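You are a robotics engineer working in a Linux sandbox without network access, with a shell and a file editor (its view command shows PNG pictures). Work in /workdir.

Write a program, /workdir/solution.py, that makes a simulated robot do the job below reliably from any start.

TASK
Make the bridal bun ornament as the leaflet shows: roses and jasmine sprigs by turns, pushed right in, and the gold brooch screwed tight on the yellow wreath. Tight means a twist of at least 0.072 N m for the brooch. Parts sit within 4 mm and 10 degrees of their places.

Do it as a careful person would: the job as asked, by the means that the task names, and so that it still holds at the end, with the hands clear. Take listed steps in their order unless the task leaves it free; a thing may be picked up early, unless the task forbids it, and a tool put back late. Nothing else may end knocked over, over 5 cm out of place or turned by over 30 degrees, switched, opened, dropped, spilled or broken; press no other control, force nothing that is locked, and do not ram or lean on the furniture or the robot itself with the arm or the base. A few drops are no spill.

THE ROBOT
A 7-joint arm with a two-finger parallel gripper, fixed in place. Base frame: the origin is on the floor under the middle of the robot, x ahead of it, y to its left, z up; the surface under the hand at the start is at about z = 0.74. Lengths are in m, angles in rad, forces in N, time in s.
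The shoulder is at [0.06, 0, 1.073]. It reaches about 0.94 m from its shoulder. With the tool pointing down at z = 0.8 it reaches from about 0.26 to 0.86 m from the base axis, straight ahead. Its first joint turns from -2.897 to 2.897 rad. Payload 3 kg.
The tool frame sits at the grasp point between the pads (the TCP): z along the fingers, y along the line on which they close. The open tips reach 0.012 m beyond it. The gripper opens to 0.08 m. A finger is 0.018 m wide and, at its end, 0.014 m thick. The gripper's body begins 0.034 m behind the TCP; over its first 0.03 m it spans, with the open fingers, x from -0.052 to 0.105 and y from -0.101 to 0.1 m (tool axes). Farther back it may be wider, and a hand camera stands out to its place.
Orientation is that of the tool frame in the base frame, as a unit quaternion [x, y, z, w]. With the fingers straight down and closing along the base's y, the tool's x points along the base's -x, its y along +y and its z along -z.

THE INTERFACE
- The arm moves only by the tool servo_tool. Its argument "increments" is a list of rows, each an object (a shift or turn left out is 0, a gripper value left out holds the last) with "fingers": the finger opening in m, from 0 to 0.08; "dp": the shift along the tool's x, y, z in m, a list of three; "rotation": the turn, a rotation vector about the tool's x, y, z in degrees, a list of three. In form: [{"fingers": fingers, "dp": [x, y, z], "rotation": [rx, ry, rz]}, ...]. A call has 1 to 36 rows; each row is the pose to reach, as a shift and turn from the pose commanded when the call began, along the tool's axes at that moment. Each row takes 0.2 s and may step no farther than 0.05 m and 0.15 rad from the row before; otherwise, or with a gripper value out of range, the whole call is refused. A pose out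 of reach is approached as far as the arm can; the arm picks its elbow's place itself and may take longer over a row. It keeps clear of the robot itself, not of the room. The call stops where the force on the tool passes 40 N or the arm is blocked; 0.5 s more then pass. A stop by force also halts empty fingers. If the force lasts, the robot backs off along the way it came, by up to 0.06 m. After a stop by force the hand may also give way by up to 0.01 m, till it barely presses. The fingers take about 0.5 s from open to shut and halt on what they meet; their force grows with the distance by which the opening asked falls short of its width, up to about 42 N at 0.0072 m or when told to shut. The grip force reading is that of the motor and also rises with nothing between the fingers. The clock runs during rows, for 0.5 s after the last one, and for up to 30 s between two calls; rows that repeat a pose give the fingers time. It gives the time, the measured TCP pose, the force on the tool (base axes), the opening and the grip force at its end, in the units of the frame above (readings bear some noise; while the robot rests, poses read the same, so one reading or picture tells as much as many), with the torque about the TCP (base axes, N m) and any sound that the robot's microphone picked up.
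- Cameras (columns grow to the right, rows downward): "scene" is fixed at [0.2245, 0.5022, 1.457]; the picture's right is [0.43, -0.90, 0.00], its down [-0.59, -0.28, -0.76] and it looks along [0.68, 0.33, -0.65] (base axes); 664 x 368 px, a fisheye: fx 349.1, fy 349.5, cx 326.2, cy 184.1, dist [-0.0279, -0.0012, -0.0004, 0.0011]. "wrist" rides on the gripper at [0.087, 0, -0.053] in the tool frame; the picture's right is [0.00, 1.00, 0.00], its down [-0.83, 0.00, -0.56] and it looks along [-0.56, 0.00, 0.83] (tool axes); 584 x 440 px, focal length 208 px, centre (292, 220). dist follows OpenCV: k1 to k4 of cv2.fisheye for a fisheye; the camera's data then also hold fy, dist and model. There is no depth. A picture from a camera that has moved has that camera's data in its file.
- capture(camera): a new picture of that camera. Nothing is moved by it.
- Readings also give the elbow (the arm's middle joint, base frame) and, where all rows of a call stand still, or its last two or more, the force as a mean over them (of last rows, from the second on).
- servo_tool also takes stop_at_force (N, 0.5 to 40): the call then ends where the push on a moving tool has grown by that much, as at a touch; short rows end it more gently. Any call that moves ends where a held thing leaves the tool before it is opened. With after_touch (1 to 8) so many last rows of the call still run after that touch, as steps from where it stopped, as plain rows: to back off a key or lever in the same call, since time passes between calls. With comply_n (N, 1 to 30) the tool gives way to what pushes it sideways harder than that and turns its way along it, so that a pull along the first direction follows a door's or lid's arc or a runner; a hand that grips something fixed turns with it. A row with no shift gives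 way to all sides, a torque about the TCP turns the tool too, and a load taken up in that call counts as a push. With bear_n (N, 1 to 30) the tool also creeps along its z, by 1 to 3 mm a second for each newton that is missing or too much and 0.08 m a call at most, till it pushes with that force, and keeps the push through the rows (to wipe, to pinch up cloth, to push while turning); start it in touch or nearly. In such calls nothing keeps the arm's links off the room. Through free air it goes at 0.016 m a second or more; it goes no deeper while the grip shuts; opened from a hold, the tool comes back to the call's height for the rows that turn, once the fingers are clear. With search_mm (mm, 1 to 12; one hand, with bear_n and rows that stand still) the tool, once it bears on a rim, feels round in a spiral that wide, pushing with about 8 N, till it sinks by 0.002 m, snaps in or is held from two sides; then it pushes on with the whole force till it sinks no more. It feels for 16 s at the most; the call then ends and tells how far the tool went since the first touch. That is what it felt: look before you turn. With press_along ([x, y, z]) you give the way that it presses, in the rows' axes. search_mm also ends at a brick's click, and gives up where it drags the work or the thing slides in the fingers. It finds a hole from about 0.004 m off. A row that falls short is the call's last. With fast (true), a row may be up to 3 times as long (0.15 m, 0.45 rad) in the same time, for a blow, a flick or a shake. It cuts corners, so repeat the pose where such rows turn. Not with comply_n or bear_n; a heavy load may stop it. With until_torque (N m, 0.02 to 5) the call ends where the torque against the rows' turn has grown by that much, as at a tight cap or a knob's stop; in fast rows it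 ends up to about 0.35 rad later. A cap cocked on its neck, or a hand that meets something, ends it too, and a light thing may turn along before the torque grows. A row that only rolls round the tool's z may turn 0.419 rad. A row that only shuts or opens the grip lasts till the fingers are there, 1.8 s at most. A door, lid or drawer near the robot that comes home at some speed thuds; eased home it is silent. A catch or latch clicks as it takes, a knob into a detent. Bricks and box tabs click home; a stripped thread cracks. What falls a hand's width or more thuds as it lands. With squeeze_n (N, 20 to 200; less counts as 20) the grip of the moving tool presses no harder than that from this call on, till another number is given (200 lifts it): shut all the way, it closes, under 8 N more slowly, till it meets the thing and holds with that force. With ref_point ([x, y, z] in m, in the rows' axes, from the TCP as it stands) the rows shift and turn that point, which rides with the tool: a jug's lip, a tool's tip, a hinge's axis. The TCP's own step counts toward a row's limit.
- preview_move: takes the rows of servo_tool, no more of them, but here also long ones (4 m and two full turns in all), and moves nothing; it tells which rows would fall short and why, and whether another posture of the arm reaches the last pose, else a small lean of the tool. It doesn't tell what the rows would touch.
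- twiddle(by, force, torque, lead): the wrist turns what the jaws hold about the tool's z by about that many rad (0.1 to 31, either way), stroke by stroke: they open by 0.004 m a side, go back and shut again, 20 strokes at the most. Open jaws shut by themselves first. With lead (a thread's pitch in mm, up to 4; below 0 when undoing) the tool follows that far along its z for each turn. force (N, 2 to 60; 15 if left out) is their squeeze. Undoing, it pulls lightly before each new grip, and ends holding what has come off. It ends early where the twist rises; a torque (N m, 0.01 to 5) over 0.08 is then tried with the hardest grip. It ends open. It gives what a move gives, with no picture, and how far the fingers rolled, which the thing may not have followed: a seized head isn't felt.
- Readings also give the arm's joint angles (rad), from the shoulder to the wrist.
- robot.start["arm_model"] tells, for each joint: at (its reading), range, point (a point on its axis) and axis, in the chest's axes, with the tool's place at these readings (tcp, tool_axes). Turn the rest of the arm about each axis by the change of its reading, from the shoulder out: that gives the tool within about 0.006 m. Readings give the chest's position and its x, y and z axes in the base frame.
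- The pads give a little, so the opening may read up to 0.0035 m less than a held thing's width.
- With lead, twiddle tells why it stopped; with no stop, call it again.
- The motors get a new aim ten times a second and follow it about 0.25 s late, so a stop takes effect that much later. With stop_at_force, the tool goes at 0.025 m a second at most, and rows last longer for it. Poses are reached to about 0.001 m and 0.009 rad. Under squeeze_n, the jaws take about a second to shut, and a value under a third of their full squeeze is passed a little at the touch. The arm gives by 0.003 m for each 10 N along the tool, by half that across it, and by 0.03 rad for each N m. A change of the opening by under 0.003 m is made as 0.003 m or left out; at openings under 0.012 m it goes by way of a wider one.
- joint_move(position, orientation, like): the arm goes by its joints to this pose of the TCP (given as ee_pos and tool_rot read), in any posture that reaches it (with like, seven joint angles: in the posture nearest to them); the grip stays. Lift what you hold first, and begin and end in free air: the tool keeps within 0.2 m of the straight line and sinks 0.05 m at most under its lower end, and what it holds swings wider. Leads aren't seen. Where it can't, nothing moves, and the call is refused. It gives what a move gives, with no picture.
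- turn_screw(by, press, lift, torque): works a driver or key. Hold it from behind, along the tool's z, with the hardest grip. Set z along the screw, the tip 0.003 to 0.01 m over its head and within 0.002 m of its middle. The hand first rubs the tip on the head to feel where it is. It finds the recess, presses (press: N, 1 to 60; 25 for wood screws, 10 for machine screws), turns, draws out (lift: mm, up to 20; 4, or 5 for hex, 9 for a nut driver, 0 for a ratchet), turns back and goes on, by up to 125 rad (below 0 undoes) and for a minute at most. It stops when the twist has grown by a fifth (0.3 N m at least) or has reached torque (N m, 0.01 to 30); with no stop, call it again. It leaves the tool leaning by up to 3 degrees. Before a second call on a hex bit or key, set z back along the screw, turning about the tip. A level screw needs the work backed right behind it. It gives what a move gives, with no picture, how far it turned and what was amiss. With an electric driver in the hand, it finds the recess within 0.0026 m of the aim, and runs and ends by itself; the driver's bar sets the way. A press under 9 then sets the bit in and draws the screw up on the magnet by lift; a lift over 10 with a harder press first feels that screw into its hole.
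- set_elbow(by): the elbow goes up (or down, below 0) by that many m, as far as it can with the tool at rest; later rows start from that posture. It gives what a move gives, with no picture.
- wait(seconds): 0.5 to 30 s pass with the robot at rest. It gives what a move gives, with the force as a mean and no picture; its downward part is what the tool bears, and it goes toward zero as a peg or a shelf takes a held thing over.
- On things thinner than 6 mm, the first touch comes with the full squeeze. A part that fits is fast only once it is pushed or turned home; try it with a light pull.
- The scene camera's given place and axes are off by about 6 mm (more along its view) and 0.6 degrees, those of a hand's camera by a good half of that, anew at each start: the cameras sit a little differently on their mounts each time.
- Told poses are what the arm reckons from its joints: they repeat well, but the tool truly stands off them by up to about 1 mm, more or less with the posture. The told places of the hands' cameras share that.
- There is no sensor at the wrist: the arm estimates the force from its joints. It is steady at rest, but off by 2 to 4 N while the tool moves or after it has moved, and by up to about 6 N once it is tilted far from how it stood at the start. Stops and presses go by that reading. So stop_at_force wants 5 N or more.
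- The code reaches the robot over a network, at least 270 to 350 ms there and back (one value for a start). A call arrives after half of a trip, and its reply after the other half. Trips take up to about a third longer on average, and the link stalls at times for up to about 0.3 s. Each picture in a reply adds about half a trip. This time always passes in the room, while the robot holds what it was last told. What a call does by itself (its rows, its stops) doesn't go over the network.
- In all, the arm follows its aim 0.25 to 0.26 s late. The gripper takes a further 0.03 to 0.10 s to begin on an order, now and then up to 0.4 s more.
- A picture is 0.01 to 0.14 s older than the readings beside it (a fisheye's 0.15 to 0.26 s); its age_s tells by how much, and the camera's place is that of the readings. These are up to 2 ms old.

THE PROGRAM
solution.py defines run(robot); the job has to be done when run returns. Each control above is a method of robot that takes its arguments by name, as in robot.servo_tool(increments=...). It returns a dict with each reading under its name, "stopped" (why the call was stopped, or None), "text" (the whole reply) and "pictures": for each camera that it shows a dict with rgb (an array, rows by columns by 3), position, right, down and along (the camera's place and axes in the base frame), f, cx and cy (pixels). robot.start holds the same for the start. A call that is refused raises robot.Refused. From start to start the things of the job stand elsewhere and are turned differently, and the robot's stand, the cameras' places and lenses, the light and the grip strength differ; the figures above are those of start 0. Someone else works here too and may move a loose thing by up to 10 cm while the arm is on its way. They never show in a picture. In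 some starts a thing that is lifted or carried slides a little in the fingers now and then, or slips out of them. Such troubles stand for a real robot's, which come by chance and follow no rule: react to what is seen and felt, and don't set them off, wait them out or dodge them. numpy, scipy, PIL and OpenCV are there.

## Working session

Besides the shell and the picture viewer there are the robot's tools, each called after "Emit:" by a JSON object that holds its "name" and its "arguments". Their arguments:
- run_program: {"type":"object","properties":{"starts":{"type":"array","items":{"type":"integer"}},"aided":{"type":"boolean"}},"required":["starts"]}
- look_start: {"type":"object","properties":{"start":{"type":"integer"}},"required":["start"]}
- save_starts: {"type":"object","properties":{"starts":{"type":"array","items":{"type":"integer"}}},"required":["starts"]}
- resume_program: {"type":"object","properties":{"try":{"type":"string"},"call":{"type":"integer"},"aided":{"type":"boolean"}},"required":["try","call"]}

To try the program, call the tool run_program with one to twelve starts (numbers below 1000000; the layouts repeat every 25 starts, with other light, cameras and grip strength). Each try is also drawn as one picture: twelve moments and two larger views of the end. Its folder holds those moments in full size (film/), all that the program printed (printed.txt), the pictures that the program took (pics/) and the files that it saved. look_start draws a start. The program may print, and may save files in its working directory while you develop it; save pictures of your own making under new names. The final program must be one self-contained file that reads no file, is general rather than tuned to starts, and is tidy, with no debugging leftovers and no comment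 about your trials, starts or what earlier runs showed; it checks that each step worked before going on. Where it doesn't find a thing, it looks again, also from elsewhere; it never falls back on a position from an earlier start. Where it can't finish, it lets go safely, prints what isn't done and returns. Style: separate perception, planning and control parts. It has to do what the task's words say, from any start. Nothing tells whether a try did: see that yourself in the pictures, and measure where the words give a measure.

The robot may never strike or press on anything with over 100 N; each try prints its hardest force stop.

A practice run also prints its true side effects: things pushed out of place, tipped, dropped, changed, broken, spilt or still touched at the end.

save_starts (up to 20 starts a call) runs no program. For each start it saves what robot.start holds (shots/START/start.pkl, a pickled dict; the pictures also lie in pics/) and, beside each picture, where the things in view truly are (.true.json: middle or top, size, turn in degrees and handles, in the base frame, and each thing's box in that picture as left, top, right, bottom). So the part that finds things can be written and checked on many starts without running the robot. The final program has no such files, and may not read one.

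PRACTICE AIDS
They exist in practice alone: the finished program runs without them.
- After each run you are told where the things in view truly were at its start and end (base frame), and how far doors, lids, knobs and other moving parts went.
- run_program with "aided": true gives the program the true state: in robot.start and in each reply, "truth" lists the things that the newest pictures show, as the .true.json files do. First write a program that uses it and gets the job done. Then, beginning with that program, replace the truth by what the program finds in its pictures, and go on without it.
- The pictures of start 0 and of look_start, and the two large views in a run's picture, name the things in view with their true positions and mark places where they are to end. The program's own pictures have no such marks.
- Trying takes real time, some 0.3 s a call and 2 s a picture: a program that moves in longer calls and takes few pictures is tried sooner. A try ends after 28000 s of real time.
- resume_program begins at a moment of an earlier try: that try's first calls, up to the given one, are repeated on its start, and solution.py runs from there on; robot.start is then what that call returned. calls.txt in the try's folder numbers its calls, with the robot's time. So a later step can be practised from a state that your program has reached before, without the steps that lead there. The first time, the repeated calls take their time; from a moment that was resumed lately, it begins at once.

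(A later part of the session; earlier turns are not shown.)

```bash
cd /workdir && cat src/12_scene.py
```

```text
@dataclass(eq=False)
class Part:
    """A part: the middle of a pin's head or of the others' top, and its axis towards its show side."""
    kind: str
    centre: np.ndarray
    axis: np.ndarray

    def at(self, place):
        return self.centre + np.multiply.outer(place, self.axis)

    @property
    def middle(self):
        """The middle of the pin's head, or of the wreath's or the brooch's body."""
        return self.at(SKINS[self.kind][-1][0] / 2 if self.kind in SKINS else 0.0)

    def raised(self, by):
        return Part(self.kind, self.at(by), self.axis)

    def height_over(self, other):
        return float((self.centre - other.centre) @ other.axis)

    def moved(self, pose):
        return Part(self.kind, carry(pose, self.centre), pose[:3, :3] @ self.axis)

    @cached_property
    def balls(self):
        """Balls (x, y, z, radius) that fill the part."""
        plane = np.array([*across(self.axis), self.axis])
        return np.array([[*(self.at(place) + spread * spoke), radius]
                         for place, spread, radius, count in BULK[self.kind]
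                         for spoke in heading(np.arange(count) * 2 * np.pi / count) @ plane])


@dataclass
class Bench:
    """What stays put: the frames of the board and the bun, the table's left, right and front
    edges in the board's frame, the frame at the middle of the leaflet's foot, and the spots
    where other things lie."""
    board: np.ndarray
    bun: np.ndarray
    edges: tuple = (-0.45, 0.45, -0.2)
    leaflet: np.ndarray = None
    clutter: np.ndarray = field(default_factory=lambda: np.zeros((0, 3)))

    @cached_property
    def fixtures(self):
        """Balls that fill the bun, the holders and the stands of the wreath and the brooch."""
        stands = [[*spot, 0.009] for spot in carry(self.board, STANDS)]
        return np.vstack([bun_balls(self.bun), holder_balls(self.board), stands])

    def floor_at(self, points):
        """The height of the board or the table under the points."""
        on_board = np.all(np.abs(local(self.board, points)[..., :2]) < BOARD_HALF, axis=-1)
        return self.board[2, 3] - BOARD_THICK * ~on_board

    def is_open(self, points, inset=-0.01):
        """Which points lie over the table, off the leaflet and off other things."""
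        x, y, _ = np.moveaxis(local(self.board, points), -1, 0)
        free = (x > self.edges[0] + inset) & (x < self.edges[1] - inset) & (y > self.edges[2] + inset)
        along, behind, _ = np.moveaxis(local(self.leaflet, points), -1, 0)
        free &= (np.abs(along) > LEAFLET_WIDTH / 2) | (behind < 0.002)
        if len(self.clutter):
            free &= KDTree(self.clutter[:, :2]).query(points[..., :2])[0] > 0.026
        return free


CELL, SWING_ARM, UPRIGHT = 0.0025, 0.03, np.cos(np.radians(16.0))
TABLE_LEVELS, BUN_LEVELS = (-0.002, 0.012, 0.026, 0.042), (0.06, 0.075, 0.09)


def table_grid(board, height):
    """A level grid of points over the board and the table round it, indexed by x and y."""
    x, y = np.arange(-0.65, 0.65, CELL), np.arange(-0.3, 0.34, CELL)
    return carry(board, np.stack(np.meshgrid(x, y, [height], indexing="ij"), -1)[:, :, 0])


def seen_from_above(view, grid):
    coarse = view.shows(grid[::2, ::2]) & (angle_between(view.eye - grid[::2, ::2], UP) < 1.0)
    return np.kron(coarse, np.ones((2, 2)))[:grid.shape[0], :grid.shape[1]]


def disc(radius, cell=CELL):
    span = np.arange(-int(radius / cell), int(radius / cell) + 1) * cell
    return (np.hypot(*np.meshgrid(span, span)) <= radius).astype(np.uint8)


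def largest_patch(mask):
    labels, count = ndimage.label(mask)
    return labels == 1 + np.argmax(np.bincount(labels.ravel())[1:]) if count else mask


def large_patches(mask, area):
    labels, _ = ndimage.label(mask)
    return (labels > 0) & (np.bincount(labels.ravel())[labels] * CELL ** 2 > area)


def find_leaflet(flat, paper):
    """The leaflet's frame from the near edge of the paper; `flat` is the grid of the mask
    `paper` in the board's frame, and so is the result. None if no such edge shows."""
    paper = cv2.morphologyEx(np.uint8(paper & (flat[..., 1] > BOARD_HALF[1] + 0.008)),
                             cv2.MORPH_CLOSE, disc(0.005))
    paper = large_patches(paper, 0.002)
    columns = np.flatnonzero(paper.any(1))
    edge = flat[columns, paper[columns].argmax(1)]
    if len(edge) * CELL < LEAFLET_WIDTH / 2:
        return None
    best = None
    for yaw in np.radians(np.arange(-30, 30.1, 0.5)):
        depth = edge @ heading(yaw + np.pi / 2)
        close = np.abs(depth[:, None] - depth) < 0.003
        on_line = close[close.sum(1).argmax()]
        if best is None or on_line.sum() > best.sum():
            best = on_line
    foot = edge[best]
    if len(foot) * CELL < LEAFLET_WIDTH / 2:
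        return None
    slope, offset = np.polyfit(foot[:, 0], foot[:, 1], 1)
    half = LEAFLET_WIDTH / 2 / np.hypot(1, slope)
    covered = np.sum(np.abs(foot[:, 0] - flat[:, :1, 0]) < half + CELL, axis=1)
    x = flat[covered == covered.max(), 0, 0].mean()
    return frame(turn(np.arctan(slope) * UP), [x, offset + slope * x - CELL, -BOARD_THICK])


def assumed_leaflet(board):
    """Where to fear the leaflet while it hasn't been seen: right behind the board."""
    return board @ frame(np.eye(3), [0.0, BOARD_HALF[1] + 0.02, -BOARD_THICK])


def behind_leaflet(eye, points, leaflet, margin):
    eye, points = local(leaflet, eye), local(leaflet, points)
    facing = np.array([0.0, np.cos(LEAFLET_LEAN), -np.sin(LEAFLET_LEAN)])
    depth, eye_depth = points @ facing + margin, eye @ facing + margin
    share = -eye_depth / np.maximum(depth - eye_depth, 1e-6)
    along = eye[0] + share * (points[..., 0] - eye[0])
    return (depth > 0) & (np.abs(along) < LEAFLET_WIDTH / 2 + 2 * margin)


def survey_bench(views, board, bun):
    """Maps the table's edges, the leaflet and whatever else lies on the table."""
    grid = table_grid(board, -BOARD_THICK)
    flat = local(board, grid)
    seen = np.array([seen_from_above(view, grid) for view in views])

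    def shown(tint):
        shades = [view.sample(grid, view.tints[tint]) for view in views]
        return (seen * shades).sum(0) / np.maximum(seen.sum(0), 1)

    wood, paper = shown("wood"), shown("white")
    on_board = np.all(np.abs(flat[..., :2]) < BOARD_HALF + 0.02, axis=-1)
    table = largest_patch(cv2.morphologyEx(np.uint8((wood > 0.4) | on_board), cv2.MORPH_OPEN,
                                           disc(0.008)) > 0)
    xs = flat[table.sum(1) * CELL > 0.1, 0, 0]
    ys = flat[0, table.sum(0) * CELL > 0.4, 1]
    leaflet = find_leaflet(flat, (paper > 0.6) & (np.abs(flat[..., 0]) < BOARD_HALF[0] + 0.05))
    bench = Bench(board, bun, (xs[0], xs[-1], ys[0]),
                  assumed_leaflet(board) if leaflet is None else board @ leaflet)
    seen = seen * [~behind_leaflet(view.eye, grid, bench.leaflet, 0.006) for view in views]
    foreign = (shown("wood") < 0.3) & seen.any(0) & ~on_board & bench.is_open(grid)
    large = large_patches(cv2.morphologyEx(np.uint8(foreign), cv2.MORPH_OPEN, disc(0.008)), 0.005)
    bench.clutter = grid[::8, ::8][large[::8, ::8]]
    return bench


def bun_balls(bun):
    """Balls (x, y, z, radius) that fill the bun, its base and its post."""
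    def ring(count, spread, height, radius):
        centres = heading(np.arange(count) * 2 * np.pi / count) * spread + height * UP
        return np.column_stack([carry(bun, centres), np.full(count, radius)])
    return np.vstack([ring(20, 0.028, 0.028, 0.034), ring(1, 0.0, 0.014, 0.05),
                      ring(28, 0.06, 0.004, 0.009)]
                     + [ring(1, 0.0, POST_HEIGHT - drop, 0.003) for drop in (0.002, 0.007, 0.012)])


def holder_balls(board):
    """Balls that fill the holders."""
    sides = heading(np.arange(6) * np.pi / 3) * 0.006 - 0.003 * UP
    one = np.vstack([np.column_stack([sides, np.full(6, 0.004)]),
                     [[0, 0, -0.01, 0.0095], [0, 0, -0.02, 0.0095]]])
    return np.vstack([one + [*top, 0.0] for top in carry(board, HOLDERS)])


def behind_balls(eye, points, balls):
    """Which points one of the balls hides from the eye."""
    ways = points - eye
    lengths = norm(ways)[..., None]
    offsets = balls[:, :3] - eye
    along = np.minimum((ways / lengths) @ offsets.T, lengths)
    reach = 2 * along * ((ways / lengths) @ offsets.T) - along ** 2
    return np.any((np.sum(offsets ** 2, 1) - reach < balls[:, 3] ** 2) & (along > 0), axis=-1)


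def in_sight(view, points, bench, others):
    """Which points neither the hand, the bun, the holders nor the other parts hide."""
    balls = np.vstack([bench.fixtures, *(part.balls for part in others)])
    middle = points.reshape(-1, 3).mean(0)
    spread = norm(points - middle).max()
    near = norm(np.cross(balls[:, :3] - view.eye, unit(middle - view.eye))) < spread + balls[:, 3]
    return view.shows(points) & ~behind_balls(view.eye, points, balls[near])


def plain_backdrop(view, bench):
    """The mask of pixels that look at bare table or board, where a part would stand out."""
    if view.backdrop is None:
        rows, columns = view.rgb.shape[:2]
        pixels = np.stack(np.meshgrid(np.arange(0, columns, 2), np.arange(0, rows, 2)), -1) + 0.5
        ground = view.on_level(pixels, bench.board[2, 3] - BOARD_THICK)
        plain = (bench.is_open(ground, 0.003) & view.shows(ground)
                 & ~behind_leaflet(view.eye, ground, bench.leaflet, 0.002))
        view.backdrop = cv2.resize(np.float32(plain), (columns, rows))
    return view.backdrop


def ring_mean(image, inner, outer, cell=CELL):
    kernel = np.float32(disc(outer, cell))
    if inner > 0:
        hole = disc(inner, cell)
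        kernel -= np.pad(hole, (len(kernel) - len(hole)) // 2)
    return cv2.filter2D(np.float32(image), -1, kernel / kernel.sum())


def find_bun(views, board, rotation, taken=()):
    """The bun's frame, roughly: where a large round thing hides the board, and turned from
    the given rotation so that the most eyelets show."""
    grid = table_grid(board, 0.02)
    seen = np.array([seen_from_above(view, grid) for view in views])
    hidden = (seen * [~is_blue(view.sample(grid)) for view in views]).sum(0) / np.maximum(seen.sum(0), 1)
    score = ring_mean(hidden, 0.0, 0.06) - ring_mean(hidden, 0.07, 0.085)
    score[np.any(np.abs(local(board, grid)[..., :2]) > BOARD_HALF - 0.03, axis=-1)] = -1.0
    spot = grid[np.unravel_index(score.argmax(), score.shape)] - 0.02 * UP
    return max((frame(rotation @ turn(yaw * UP), spot) for yaw in np.radians([0, -9, 9, 18])),
               key=lambda bun: sum(len(bun_marks(view, bun, 0.005, taken)) for view in views))


def fit_blooms(views, bun, pins):
    """The frame near `bun` in which the heads of the pins that are seated in it best meet their
    colours; None if they don't."""
    spokes = heading(np.arange(12) * np.pi / 6)[:, :2]
    spots = np.vstack([radius * spokes for radius in (0.004, 0.008, 0.011, 0.0155)])
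    weights = np.repeat([0.2, 0.3, 0.5, -0.5], 12) / 12
    heads = [(view, view.tints[OUTLINES[pin.kind][-1][0]],
              local(bun, pin.centre + spots @ across(unit(view.eye - pin.centre))))
             for view in views for pin in pins if view.shows(pin.centre)]
    if len(heads) < 5:
        return None
    for shift, swing in ((0.015, 0.65), (0.004, 0.08), (0.001, 0.02)):
        x, y, yaw = grid_of(*[np.linspace(-shift, shift, 9)] * 2, np.linspace(-swing, swing, 17))
        tries = bun @ frame(turn(np.outer(yaw, UP)), np.column_stack([x, y, 0 * x]))
        support = np.mean([view.sample(points @ tries[:, :3, :3].swapaxes(1, 2) + tries[:, None, :3, 3], tint) @ weights
                           for view, tint, points in heads], axis=0)
        bun = tries[np.argmax(support - 0.02 * np.abs(yaw))]
    return bun if support.max() > 0.45 else None


class Layers:
    """The views' tints laid over each other on a few levels above the board."""

    def __init__(self, views, bench, heights):
        self.bench, self.levels = bench, []
        for height in heights:
            grid = table_grid(bench.board, height)
            sums = {tint: np.zeros((2, *grid.shape[:2]), np.float32)
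                    for tint in ("red", "white", "yellow", "green")}
            for view in views:
                pixels = np.float32(view.project(grid))
                weight = seen_from_above(view, grid) * unit(view.eye - grid)[..., 2] ** 4
                plain = weight * cv2.remap(plain_backdrop(view, bench), pixels, None, cv2.INTER_LINEAR)
                for tint, total in sums.items():
                    trust = weight if tint == "green" else plain
                    total += [trust * cv2.remap(view.tints[tint], pixels, None, cv2.INTER_LINEAR), trust]
            self.levels.append((grid, sums))

    def peaks(self, pattern, least):
        """The spots where the views agree on a round pattern, best first, as (score, point).
        The pattern is a list of (weight, tint, inner radius, outer radius)."""
        found, kept = [], []
        for grid, sums in self.levels:
            score = sum(gain * ring_mean(sums[tint][0], inner, outer)
                        / np.maximum(ring_mean(sums[tint][1], inner, outer), 0.2)
                        for gain, tint, inner, outer in pattern)
            tops = np.argwhere((score == ndimage.maximum_filter(score, 7)) & (score > least))
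            found += [(score[i, j], grid[i, j]) for i, j in tops]
        for score, point in sorted(found, key=lambda peak: -peak[0]):
            if self.bench.is_open(point) and all(norm((point - other)[:2]) > 0.016 for _, other in kept):
                kept.append((score, point))
        return kept


class Window:
    """A view's tints on a square round a point, to try many poses of a pin against."""
    CELL, HALF = 0.001, 60

    def __init__(self, view, bench, kind, point, others):
        self.eye, self.span = view.eye, norm(point - view.eye)
        self.axes = np.array([*across(unit(point - view.eye)), unit(point - view.eye)])
        steps = np.arange(-self.HALF, self.HALF + 1) * self.CELL
        grid = point + np.stack(np.meshgrid(steps, steps, indexing="ij"), -1) @ self.axes[:2]
        clear = cv2.resize(np.float32(in_sight(view, grid[::3, ::3], bench, others)), grid.shape[:2])
        bloom, green, stalk = (view.sample(grid, view.tints[tint])
                               for tint in (OUTLINES[kind][-1][0], "green", "stalk"))
        plain = clear * view.sample(grid, plain_backdrop(view, bench))
        beyond = 0.7 * ring_mean(plain * bloom, 0.015, 0.019, self.CELL)
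        self.head = ring_mean(clear * (bloom - 0.4), 0.0, 0.011, self.CELL) - beyond
        self.head_cover = ring_mean(clear * green, 0.0, 0.011, self.CELL)
        self.calyx = ring_mean(clear * (green - 0.3), 0.0, 0.005, self.CELL)
        stalk = clear * np.minimum(1.5 * stalk, 1.0)
        self.stem = (ndimage.gaussian_filter(stalk - 0.15 * clear, 1.0)
                     - ring_mean(stalk, 0.003, 0.005, self.CELL))
< truncated lines 308-414 >
...f fit_pin(views, part, bench, others=(), leash=(1.0, 1.0), reaches=(5, 5, 4, 3, 2, 1.5, 1.5)):
    """Fits a pin's outline to the edges in the views, within `reaches` (mm) of it. `leash` says
    how readily it shifts and swings from where it is. Gives the pin, the shares of the head's
    and the stalk's outline that were found, and the number of views that bear it out."""
    first, shares, witnesses = part, [0.0, 0.0], 0
    for reach in reaches:
        pieces = [list(outline_gaps(view, part, bench, others, reach / 1000)) for view in views]
        if not any(pieces):
            break
        is_stalk, slopes, gaps, weights, hits = zip(*sum(pieces, []))
        swings = np.array(across(part.axis))
        strayed = np.append(part.centre - first.centre,
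                            swings @ np.cross(first.axis, part.axis) * SWING_ARM)
        weights, pull = np.concatenate(weights), 1 / np.repeat(leash, (3, 2))
        design = np.vstack([np.vstack(slopes) * weights[:, None], np.diag(pull), np.eye(5) / 0.003])
        wanted = np.concatenate([np.concatenate(gaps) * weights, -pull * strayed, np.zeros(5)])
        change = np.linalg.lstsq(design, wanted, rcond=None)[0]
        part = Part(part.kind, part.centre + change[:3], turn(change[3:] @ swings / SWING_ARM) @ part.axis)
        is_stalk, hits = np.repeat(is_stalk, list(map(len, hits))), np.concatenate(hits)
        shares = [hits[mask].sum() / max(mask.sum(), 1) for mask in (~is_stalk, is_stalk)]
        witnesses = sum(sum(piece[4].sum() for piece in seen) * norm(view.eye - part.centre) / view.focal > 0.015
                        for view, seen in zip(views, pieces))
    return part, *shares, witnesses


def confirm_pin(views, bench, guess, others):
    """The pin that the views show near the guess; None if they show none."""
    pin, head, stalk, witnesses = fit_pin(views, guess, bench, others)
    if pin.axis[2] > 0.94 and head > 0.8:
        pin, stalk = fit_pin(views, replace(pin, axis=UP), bench, others, (1.0, 1e-6), (2, 1.5))[0], 1.0
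    apart = all(norm(pin.centre - other.centre) > 0.018 for other in others)
    return pin if apart and witnesses > 1 and head > 0.65 and stalk > 0.6 else None


def locate_pin(views, bench, kind, point, place, others):
    """The pin that has the given place on its axis near `point`; None if the views show none."""
    views = nearest_views(views, point)
    if len(views) < 2:
        return None
    return confirm_pin(views, bench, guess_pin(views, bench, kind, point, place, others), others)


def find_pins(views, layers, others):
    """The further loose pins that the views show, found by their heads or else by their calyxes."""
    leads, pins = [], []
    for kind, pieces in OUTLINES.items():
        tint = pieces[-1][0]
        pattern = [(1.0, tint, 0.0, 0.009), (-0.8, tint, 0.018, 0.023), (0.5, "green", 0.0, 0.007)]
        leads += [(score, kind, point, 0.0) for score, point in layers.peaks(pattern, 0.45)[:14]]
    leads.sort(key=lambda lead: -lead[0])
    calyxes = layers.peaks([(1.0, "green", 0.0, 0.004), (-1.0, "green", 0.012, 0.018)], 0.3)[:16]
    leads += [(score, kind, point, -0.014) for score, point in calyxes for kind in OUTLINES]
    for _, kind, point, place in leads:
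        known = others + pins
        explained = any(np.any(norm(part.balls[:, :3] - point) < part.balls[:, 3] + 0.006) for part in known)
        x, y, z = local(layers.bench.bun, point)
        if not explained and (np.hypot(x, y) < 0.07) == (z > EYELET_HEIGHT):
            pin = locate_pin(views, layers.bench, kind, point, place, known)
            pins += [] if pin is None else [pin]
    return pins


def triangulate(eyes, points):
    """The point nearest to the rays from the eyes through the points, and each ray's miss."""
    ways = unit(np.array(points) - eyes)
    squash = np.eye(3) - ways[:, :, None] * ways[:, None]
    weights = (0.1 / norm(np.array(points) - eyes)[:, None, None]) ** 2
    middle = np.mean(points, 0)
    pulls = (weights * squash @ (np.array(points) - middle)[..., None]).sum(0)[:, 0]
    point = middle + np.linalg.solve((weights * squash).sum(0) + 1e-4 * np.eye(3), pulls)
    return point, norm(np.cross(ways, point - eyes))


def find_gem(view, brooch):
    """Where the brooch's red stone shows amid its pearls, near its expected place; None if it doesn't."""
    spots = np.column_stack(grid_of(*[np.linspace(-0.012, 0.012, 49)] * 2))
    spots, centre = spots[norm(spots) < 0.0115] @ across(brooch.axis) + 0.0005 * brooch.axis, brooch.centre
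    for _ in range(6):
        red, green, blue = view.sample(centre + spots).T
        gem = ramp((red + blue - 2 * green) / (red + blue + 2 * green + 10), 0.08, 0.2) * (red > green)
        centre = centre + gem @ spots / max(gem.sum(), 1) - 0.0005 * brooch.axis
    pearls = centre + 0.012 * unit(spots[::20])
    ringed = view.shows(pearls).all() and view.sample(pearls, view.tints["white"]).mean() > 0.2
    return centre if ringed and 0.25 < gem.mean() < 0.7 else None


def top_sights(view, part, reach, slant=60.0):
    """The sightings in one view of the middle of the wreath's or the brooch's top."""
    if part.kind == "brooch":
        sights = [find_gem(view, part)] if angle_between(view.eye - part.centre, part.axis) < np.radians(slant) else []
    else:
        sights = [find_circle(view, part.centre, part.axis, radius, reach, contrast, slant)
                  for radius, contrast in WREATH_EDGES]
    return [seen for seen in sights if seen is not None and norm(seen - part.centre) < 1.5 * reach + 0.001]


def fit_disc(views, part):
    """The wreath or the brooch placed by the middle of its top; None unless two views agree."""
    for reach in (0.007, 0.002):
        sights = [(view, seen) for view in views for seen in top_sights(view, part, reach)]
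        if len({view for view, _ in sights}) < 2:
            return None
        centre, misses = triangulate([view.eye for view, _ in sights], [seen for _, seen in sights])
        part = replace(part, centre=centre)
    return part if np.median(misses) < 0.001 else None


def nearest_views(views, point):
    return sorted((view for view in views if view.shows(point)),
                  key=lambda view: norm(view.eye - point))[:6]


@lru_cache(maxsize=None)
def skin_of(kind):
    """Patches of the wreath's or the brooch's skin: their middles, their normals times their areas, their tints."""
    places, radii, tints = zip((0.0, 0.0, None), *SKINS[kind])
    spokes = heading(np.arange(16) * np.pi / 8)
    rims = np.multiply.outer(radii, spokes) + np.multiply.outer(places, UP)[:, None]
    middles = (rims[1:] + rims[:-1]) / 2
    areas = np.cross(np.diff(rims, axis=0), np.cross(UP, middles))
    return middles.reshape(-1, 3), areas.reshape(-1, 3) / areas[..., 2].clip(0).sum(), np.repeat(tints[1:], 16)


def skin_support(view, bench, kind, point, others):
    """A function that tells how well the view bears out each of many parts of a kind near
    `point`, given by their centres and axes."""
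    middles, areas, tints = skin_of(kind)
    names, layer = np.unique(tints, return_inverse=True)
    span = norm(view.eye - point)
    reach = int(0.06 * view.focal / span)
    corner = np.rint(view.project(point)) - reach
    pixels = corner + np.stack(np.meshgrid(*[np.arange(2 * reach + 1)] * 2, indexing="ij"), -1)
    clear = (view.at_pixels(pixels, plain_backdrop(view, bench))
             * in_sight(view, view.eye + view.rays(pixels) * (span - 0.012), bench, others))
    votes = np.minimum(clear + 0.3, 1) * [view.at_pixels(pixels, view.tints[name]) for name in names] - 0.35 * clear

    def support(centres, axes):
        level = unit(np.cross(axes, [1e-3, 0.0, 1.0]))
        planes = np.stack([level, np.cross(axes, level), axes], 1)
        shown = np.maximum((planes @ unit(view.eye - centres)[..., None])[..., 0] @ areas.T, 0)
        columns, rows = np.moveaxis(view.project(centres[:, None] + middles @ planes) - corner, -1, 0)
        where = [np.broadcast_to(layer, rows.shape), columns, rows]
        return np.sum(shown * ndimage.map_coordinates(votes, where, order=1, mode="nearest"), axis=1)
    return support


def fit_tumbled(views, bench, kind, point, others):
    """The wreath lying anyhow near `point`, or the brooch on its face, its back or its side;
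    None if the views don't show it there."""
    supports = [skin_support(view, bench, kind, point, others) for view in views[:4]]
    chance, middle = np.random.default_rng(0), SKINS[kind][-1][0] / 2
    points, axes = point[None], UP[None]
    for scatter, swing, kept in ((0.007, 100.0, 100), (0.004, 0.3, 50), (0.002, 0.15, 25), (0.0007, 0.06, 1)):
        parents = chance.integers(len(points), size=2500)
        points = points[parents] + chance.normal(0, scatter, (2500, 3))
        axes = unit(axes[parents] + chance.normal(0, swing, (2500, 3)))
        if kind == "wreath":
            axes, aloft = axes * np.sign(axes[:, 2:]), 0.0
        else:
            axes = unit(axes * np.where(np.abs(axes[:, 2:]) > 0.7, UP, 1 - UP))
            aloft = points[:, 2] - bench.floor_at(points) - np.interp(axes[:, 2], (-1, 0, 1), BROOCH_RESTS)
        scores = (np.mean([support(points - middle * axes, axes) for support in supports], axis=0)
                  - 0.05 * ramp(np.abs(aloft), 0.0, 0.003))
        best = np.argsort(-scores)[:kept]
        points, axes = points[best], axes[best]
    return Part(kind, points[0] - middle * axes[0], axes[0]) if scores.max() > 0.18 else None


def locate_disc(views, bench, kind, point, others):
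    """The wreath or the brooch near a point: by its top if it lies flat, else by its
    skin. None if the views don't show it there."""
    views = nearest_views(views, point)
    if len(views) < 2:
        return None
    flats = (fit_disc(views, Part(kind, point + rise * UP, UP)) for rise in (0.0, 0.007, -0.006))
    flat = next(filter(None, flats), None)
    if flat and (kind == "brooch" or flat.centre[2] < bench.floor_at(flat.centre) + 0.017
                 or norm((local(bench.board, flat.centre) - STANDS)[:, :2]).min() < 0.004):
        return flat
    tumbled = fit_tumbled(views, bench, kind, point, others)
    if tumbled and tumbled.axis[2] > UPRIGHT:
        return fit_disc(views, replace(tumbled, axis=UP)) or flat
    return tumbled or flat


def find_disc(views, layers, kind, others):
    """The wreath or the brooch where the views show its face or its colour, else None."""
    radius = max(ring[1] for ring in SKINS[kind])
    blobs = [(score, point) for score, point in layers.peaks([(1.0, "yellow", 0.0, 0.85 * radius)], 0.25)
             if all(norm(part.centre - point) > (0.045 if part.kind in FACES else 0.02) for part in others)]
    leads = layers.peaks(FACES[kind], 1.0)[:3] + blobs[:3]
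    return next(filter(None, (locate_disc(views, layers.bench, kind, point, others) for _, point in leads)), None)


def find_parts(views, bench, known=(), heights=TABLE_LEVELS):
    """The parts that the views show at about these heights, besides the known ones."""
    layers = Layers(views, bench, heights)
    discs = []
    for kind in FACES:
        if all(part.kind != kind for part in known):
            discs += filter(None, [find_disc(views, layers, kind, [*known, *discs])])
    return discs + find_pins(views, layers, [*known, *discs])


def find_again(views, bench, part, others):
    """A known part as the views show it now; None if it is no longer about there."""
    if part.kind in FACES:
        return locate_disc(views, bench, part.kind, part.centre, others)
    return (locate_pin(views, bench, part.kind, part.centre, 0.0, others)
            or confirm_pin(views, bench, part, others))


def glimpse(view, bench, part, others):
    """A part as one view shows it close to where it is expected; None if it isn't there."""
    if part.kind in FACES and part.axis[2] < UPRIGHT:
        support = skin_support(view, bench, part.kind, part.centre, others)
        return part if support(part.centre[None], part.axis[None])[0] > 0.1 else None
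    if part.kind == "brooch":
        return part if top_sights(view, part, 0.0014, 72.0) else None
    if part.kind == "wreath":
        return next((replace(part, centre=seen) for seen in top_sights(view, part, 0.004, 72.0)), None)
    pin, head, stalk, _ = fit_pin([view], part, bench, others, (0.0005, 0.0007), (4, 3, 2, 1.5, 1.5))
    return pin if max(head, stalk) > 0.6 else None


def slide_between(before, after, held, bench, others):
    """How far a held pin has slid back along its axis from one view to the next, told by the
    pattern of its head and calyx; None if that pattern isn't found again."""
    side = unit(np.cross(held.axis, CAMERA_ON_TOOL - held.centre))
    places, angles = grid_of(np.arange(-0.022, HEAD_TOP + 0.001, 0.0007), np.linspace(0.6, np.pi - 0.6, 17))
    radii = np.interp(places, *np.transpose([ring for _, profile in OUTLINES[held.kind] for ring in profile]))
    skin = held.at(places) + radii[:, None] * heading(angles) @ [side, np.cross(side, held.axis), held.axis]
    skin = skin[in_sight(before, carry(before.tool, skin), bench, others)]
    slides, asides = grid_of(np.arange(-0.003, 0.012, 0.0004), np.linspace(-0.002, 0.002, 9))
    tries = carry(after.tool, skin + (np.outer(slides, held.axis) + np.outer(asides, side))[:, None])
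    weights = in_sight(after, tries, bench, others)[..., None]

    def pattern(view, points):
        shades = np.sqrt(view.sample(points)) * weights
        mean = shades.sum(1, keepdims=True) / np.maximum(weights.sum(1, keepdims=True), 1)
        return unit((shades - weights * mean).reshape(len(tries), -1))

    likeness = np.sum(pattern(before, carry(before.tool, skin)) * pattern(after, tries), axis=1)
    likeness[weights.sum((1, 2)) < 150] = 0.0
    return slides[likeness.argmax()] if likeness.max() > 0.5 else None


def find_seated(views, bench, home, others):
    """The part that the views show in a seat, right home or not; None if they show none there."""
    for part in map(home.raised, (0.0, 0.007, 0.014, 0.021)):
        if part.kind in FACES:
            part = fit_disc(views, part)
        else:
            part, head, _, witnesses = fit_pin(views, part, bench, others, (1.0, 1e-6))
            if head < 0.6 or witnesses < 2 or not all(shows_colour(view, part) for view in views):
                continue
        if part is not None and norm(np.cross(part.centre - home.centre, home.axis)) < 0.011:
            return part
    return None


def shows_colour(view, part):
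    """Whether the part's own colour shows where it should be."""
    _, tint, inner, outer = FACES[part.kind][0] if part.kind in FACES else (1, OUTLINES[part.kind][-1][0], 0, 0.009)
    plane = np.array(across(part.axis if part.kind in FACES else unit(view.eye - part.centre)))
    points = part.centre + (inner + outer) / 2 * heading(np.arange(24) * np.pi / 12)[:, :2] @ plane
    return np.mean(view.sample(points, np.maximum(view.tints[tint], view.tints["green"]))) > 0.4
```

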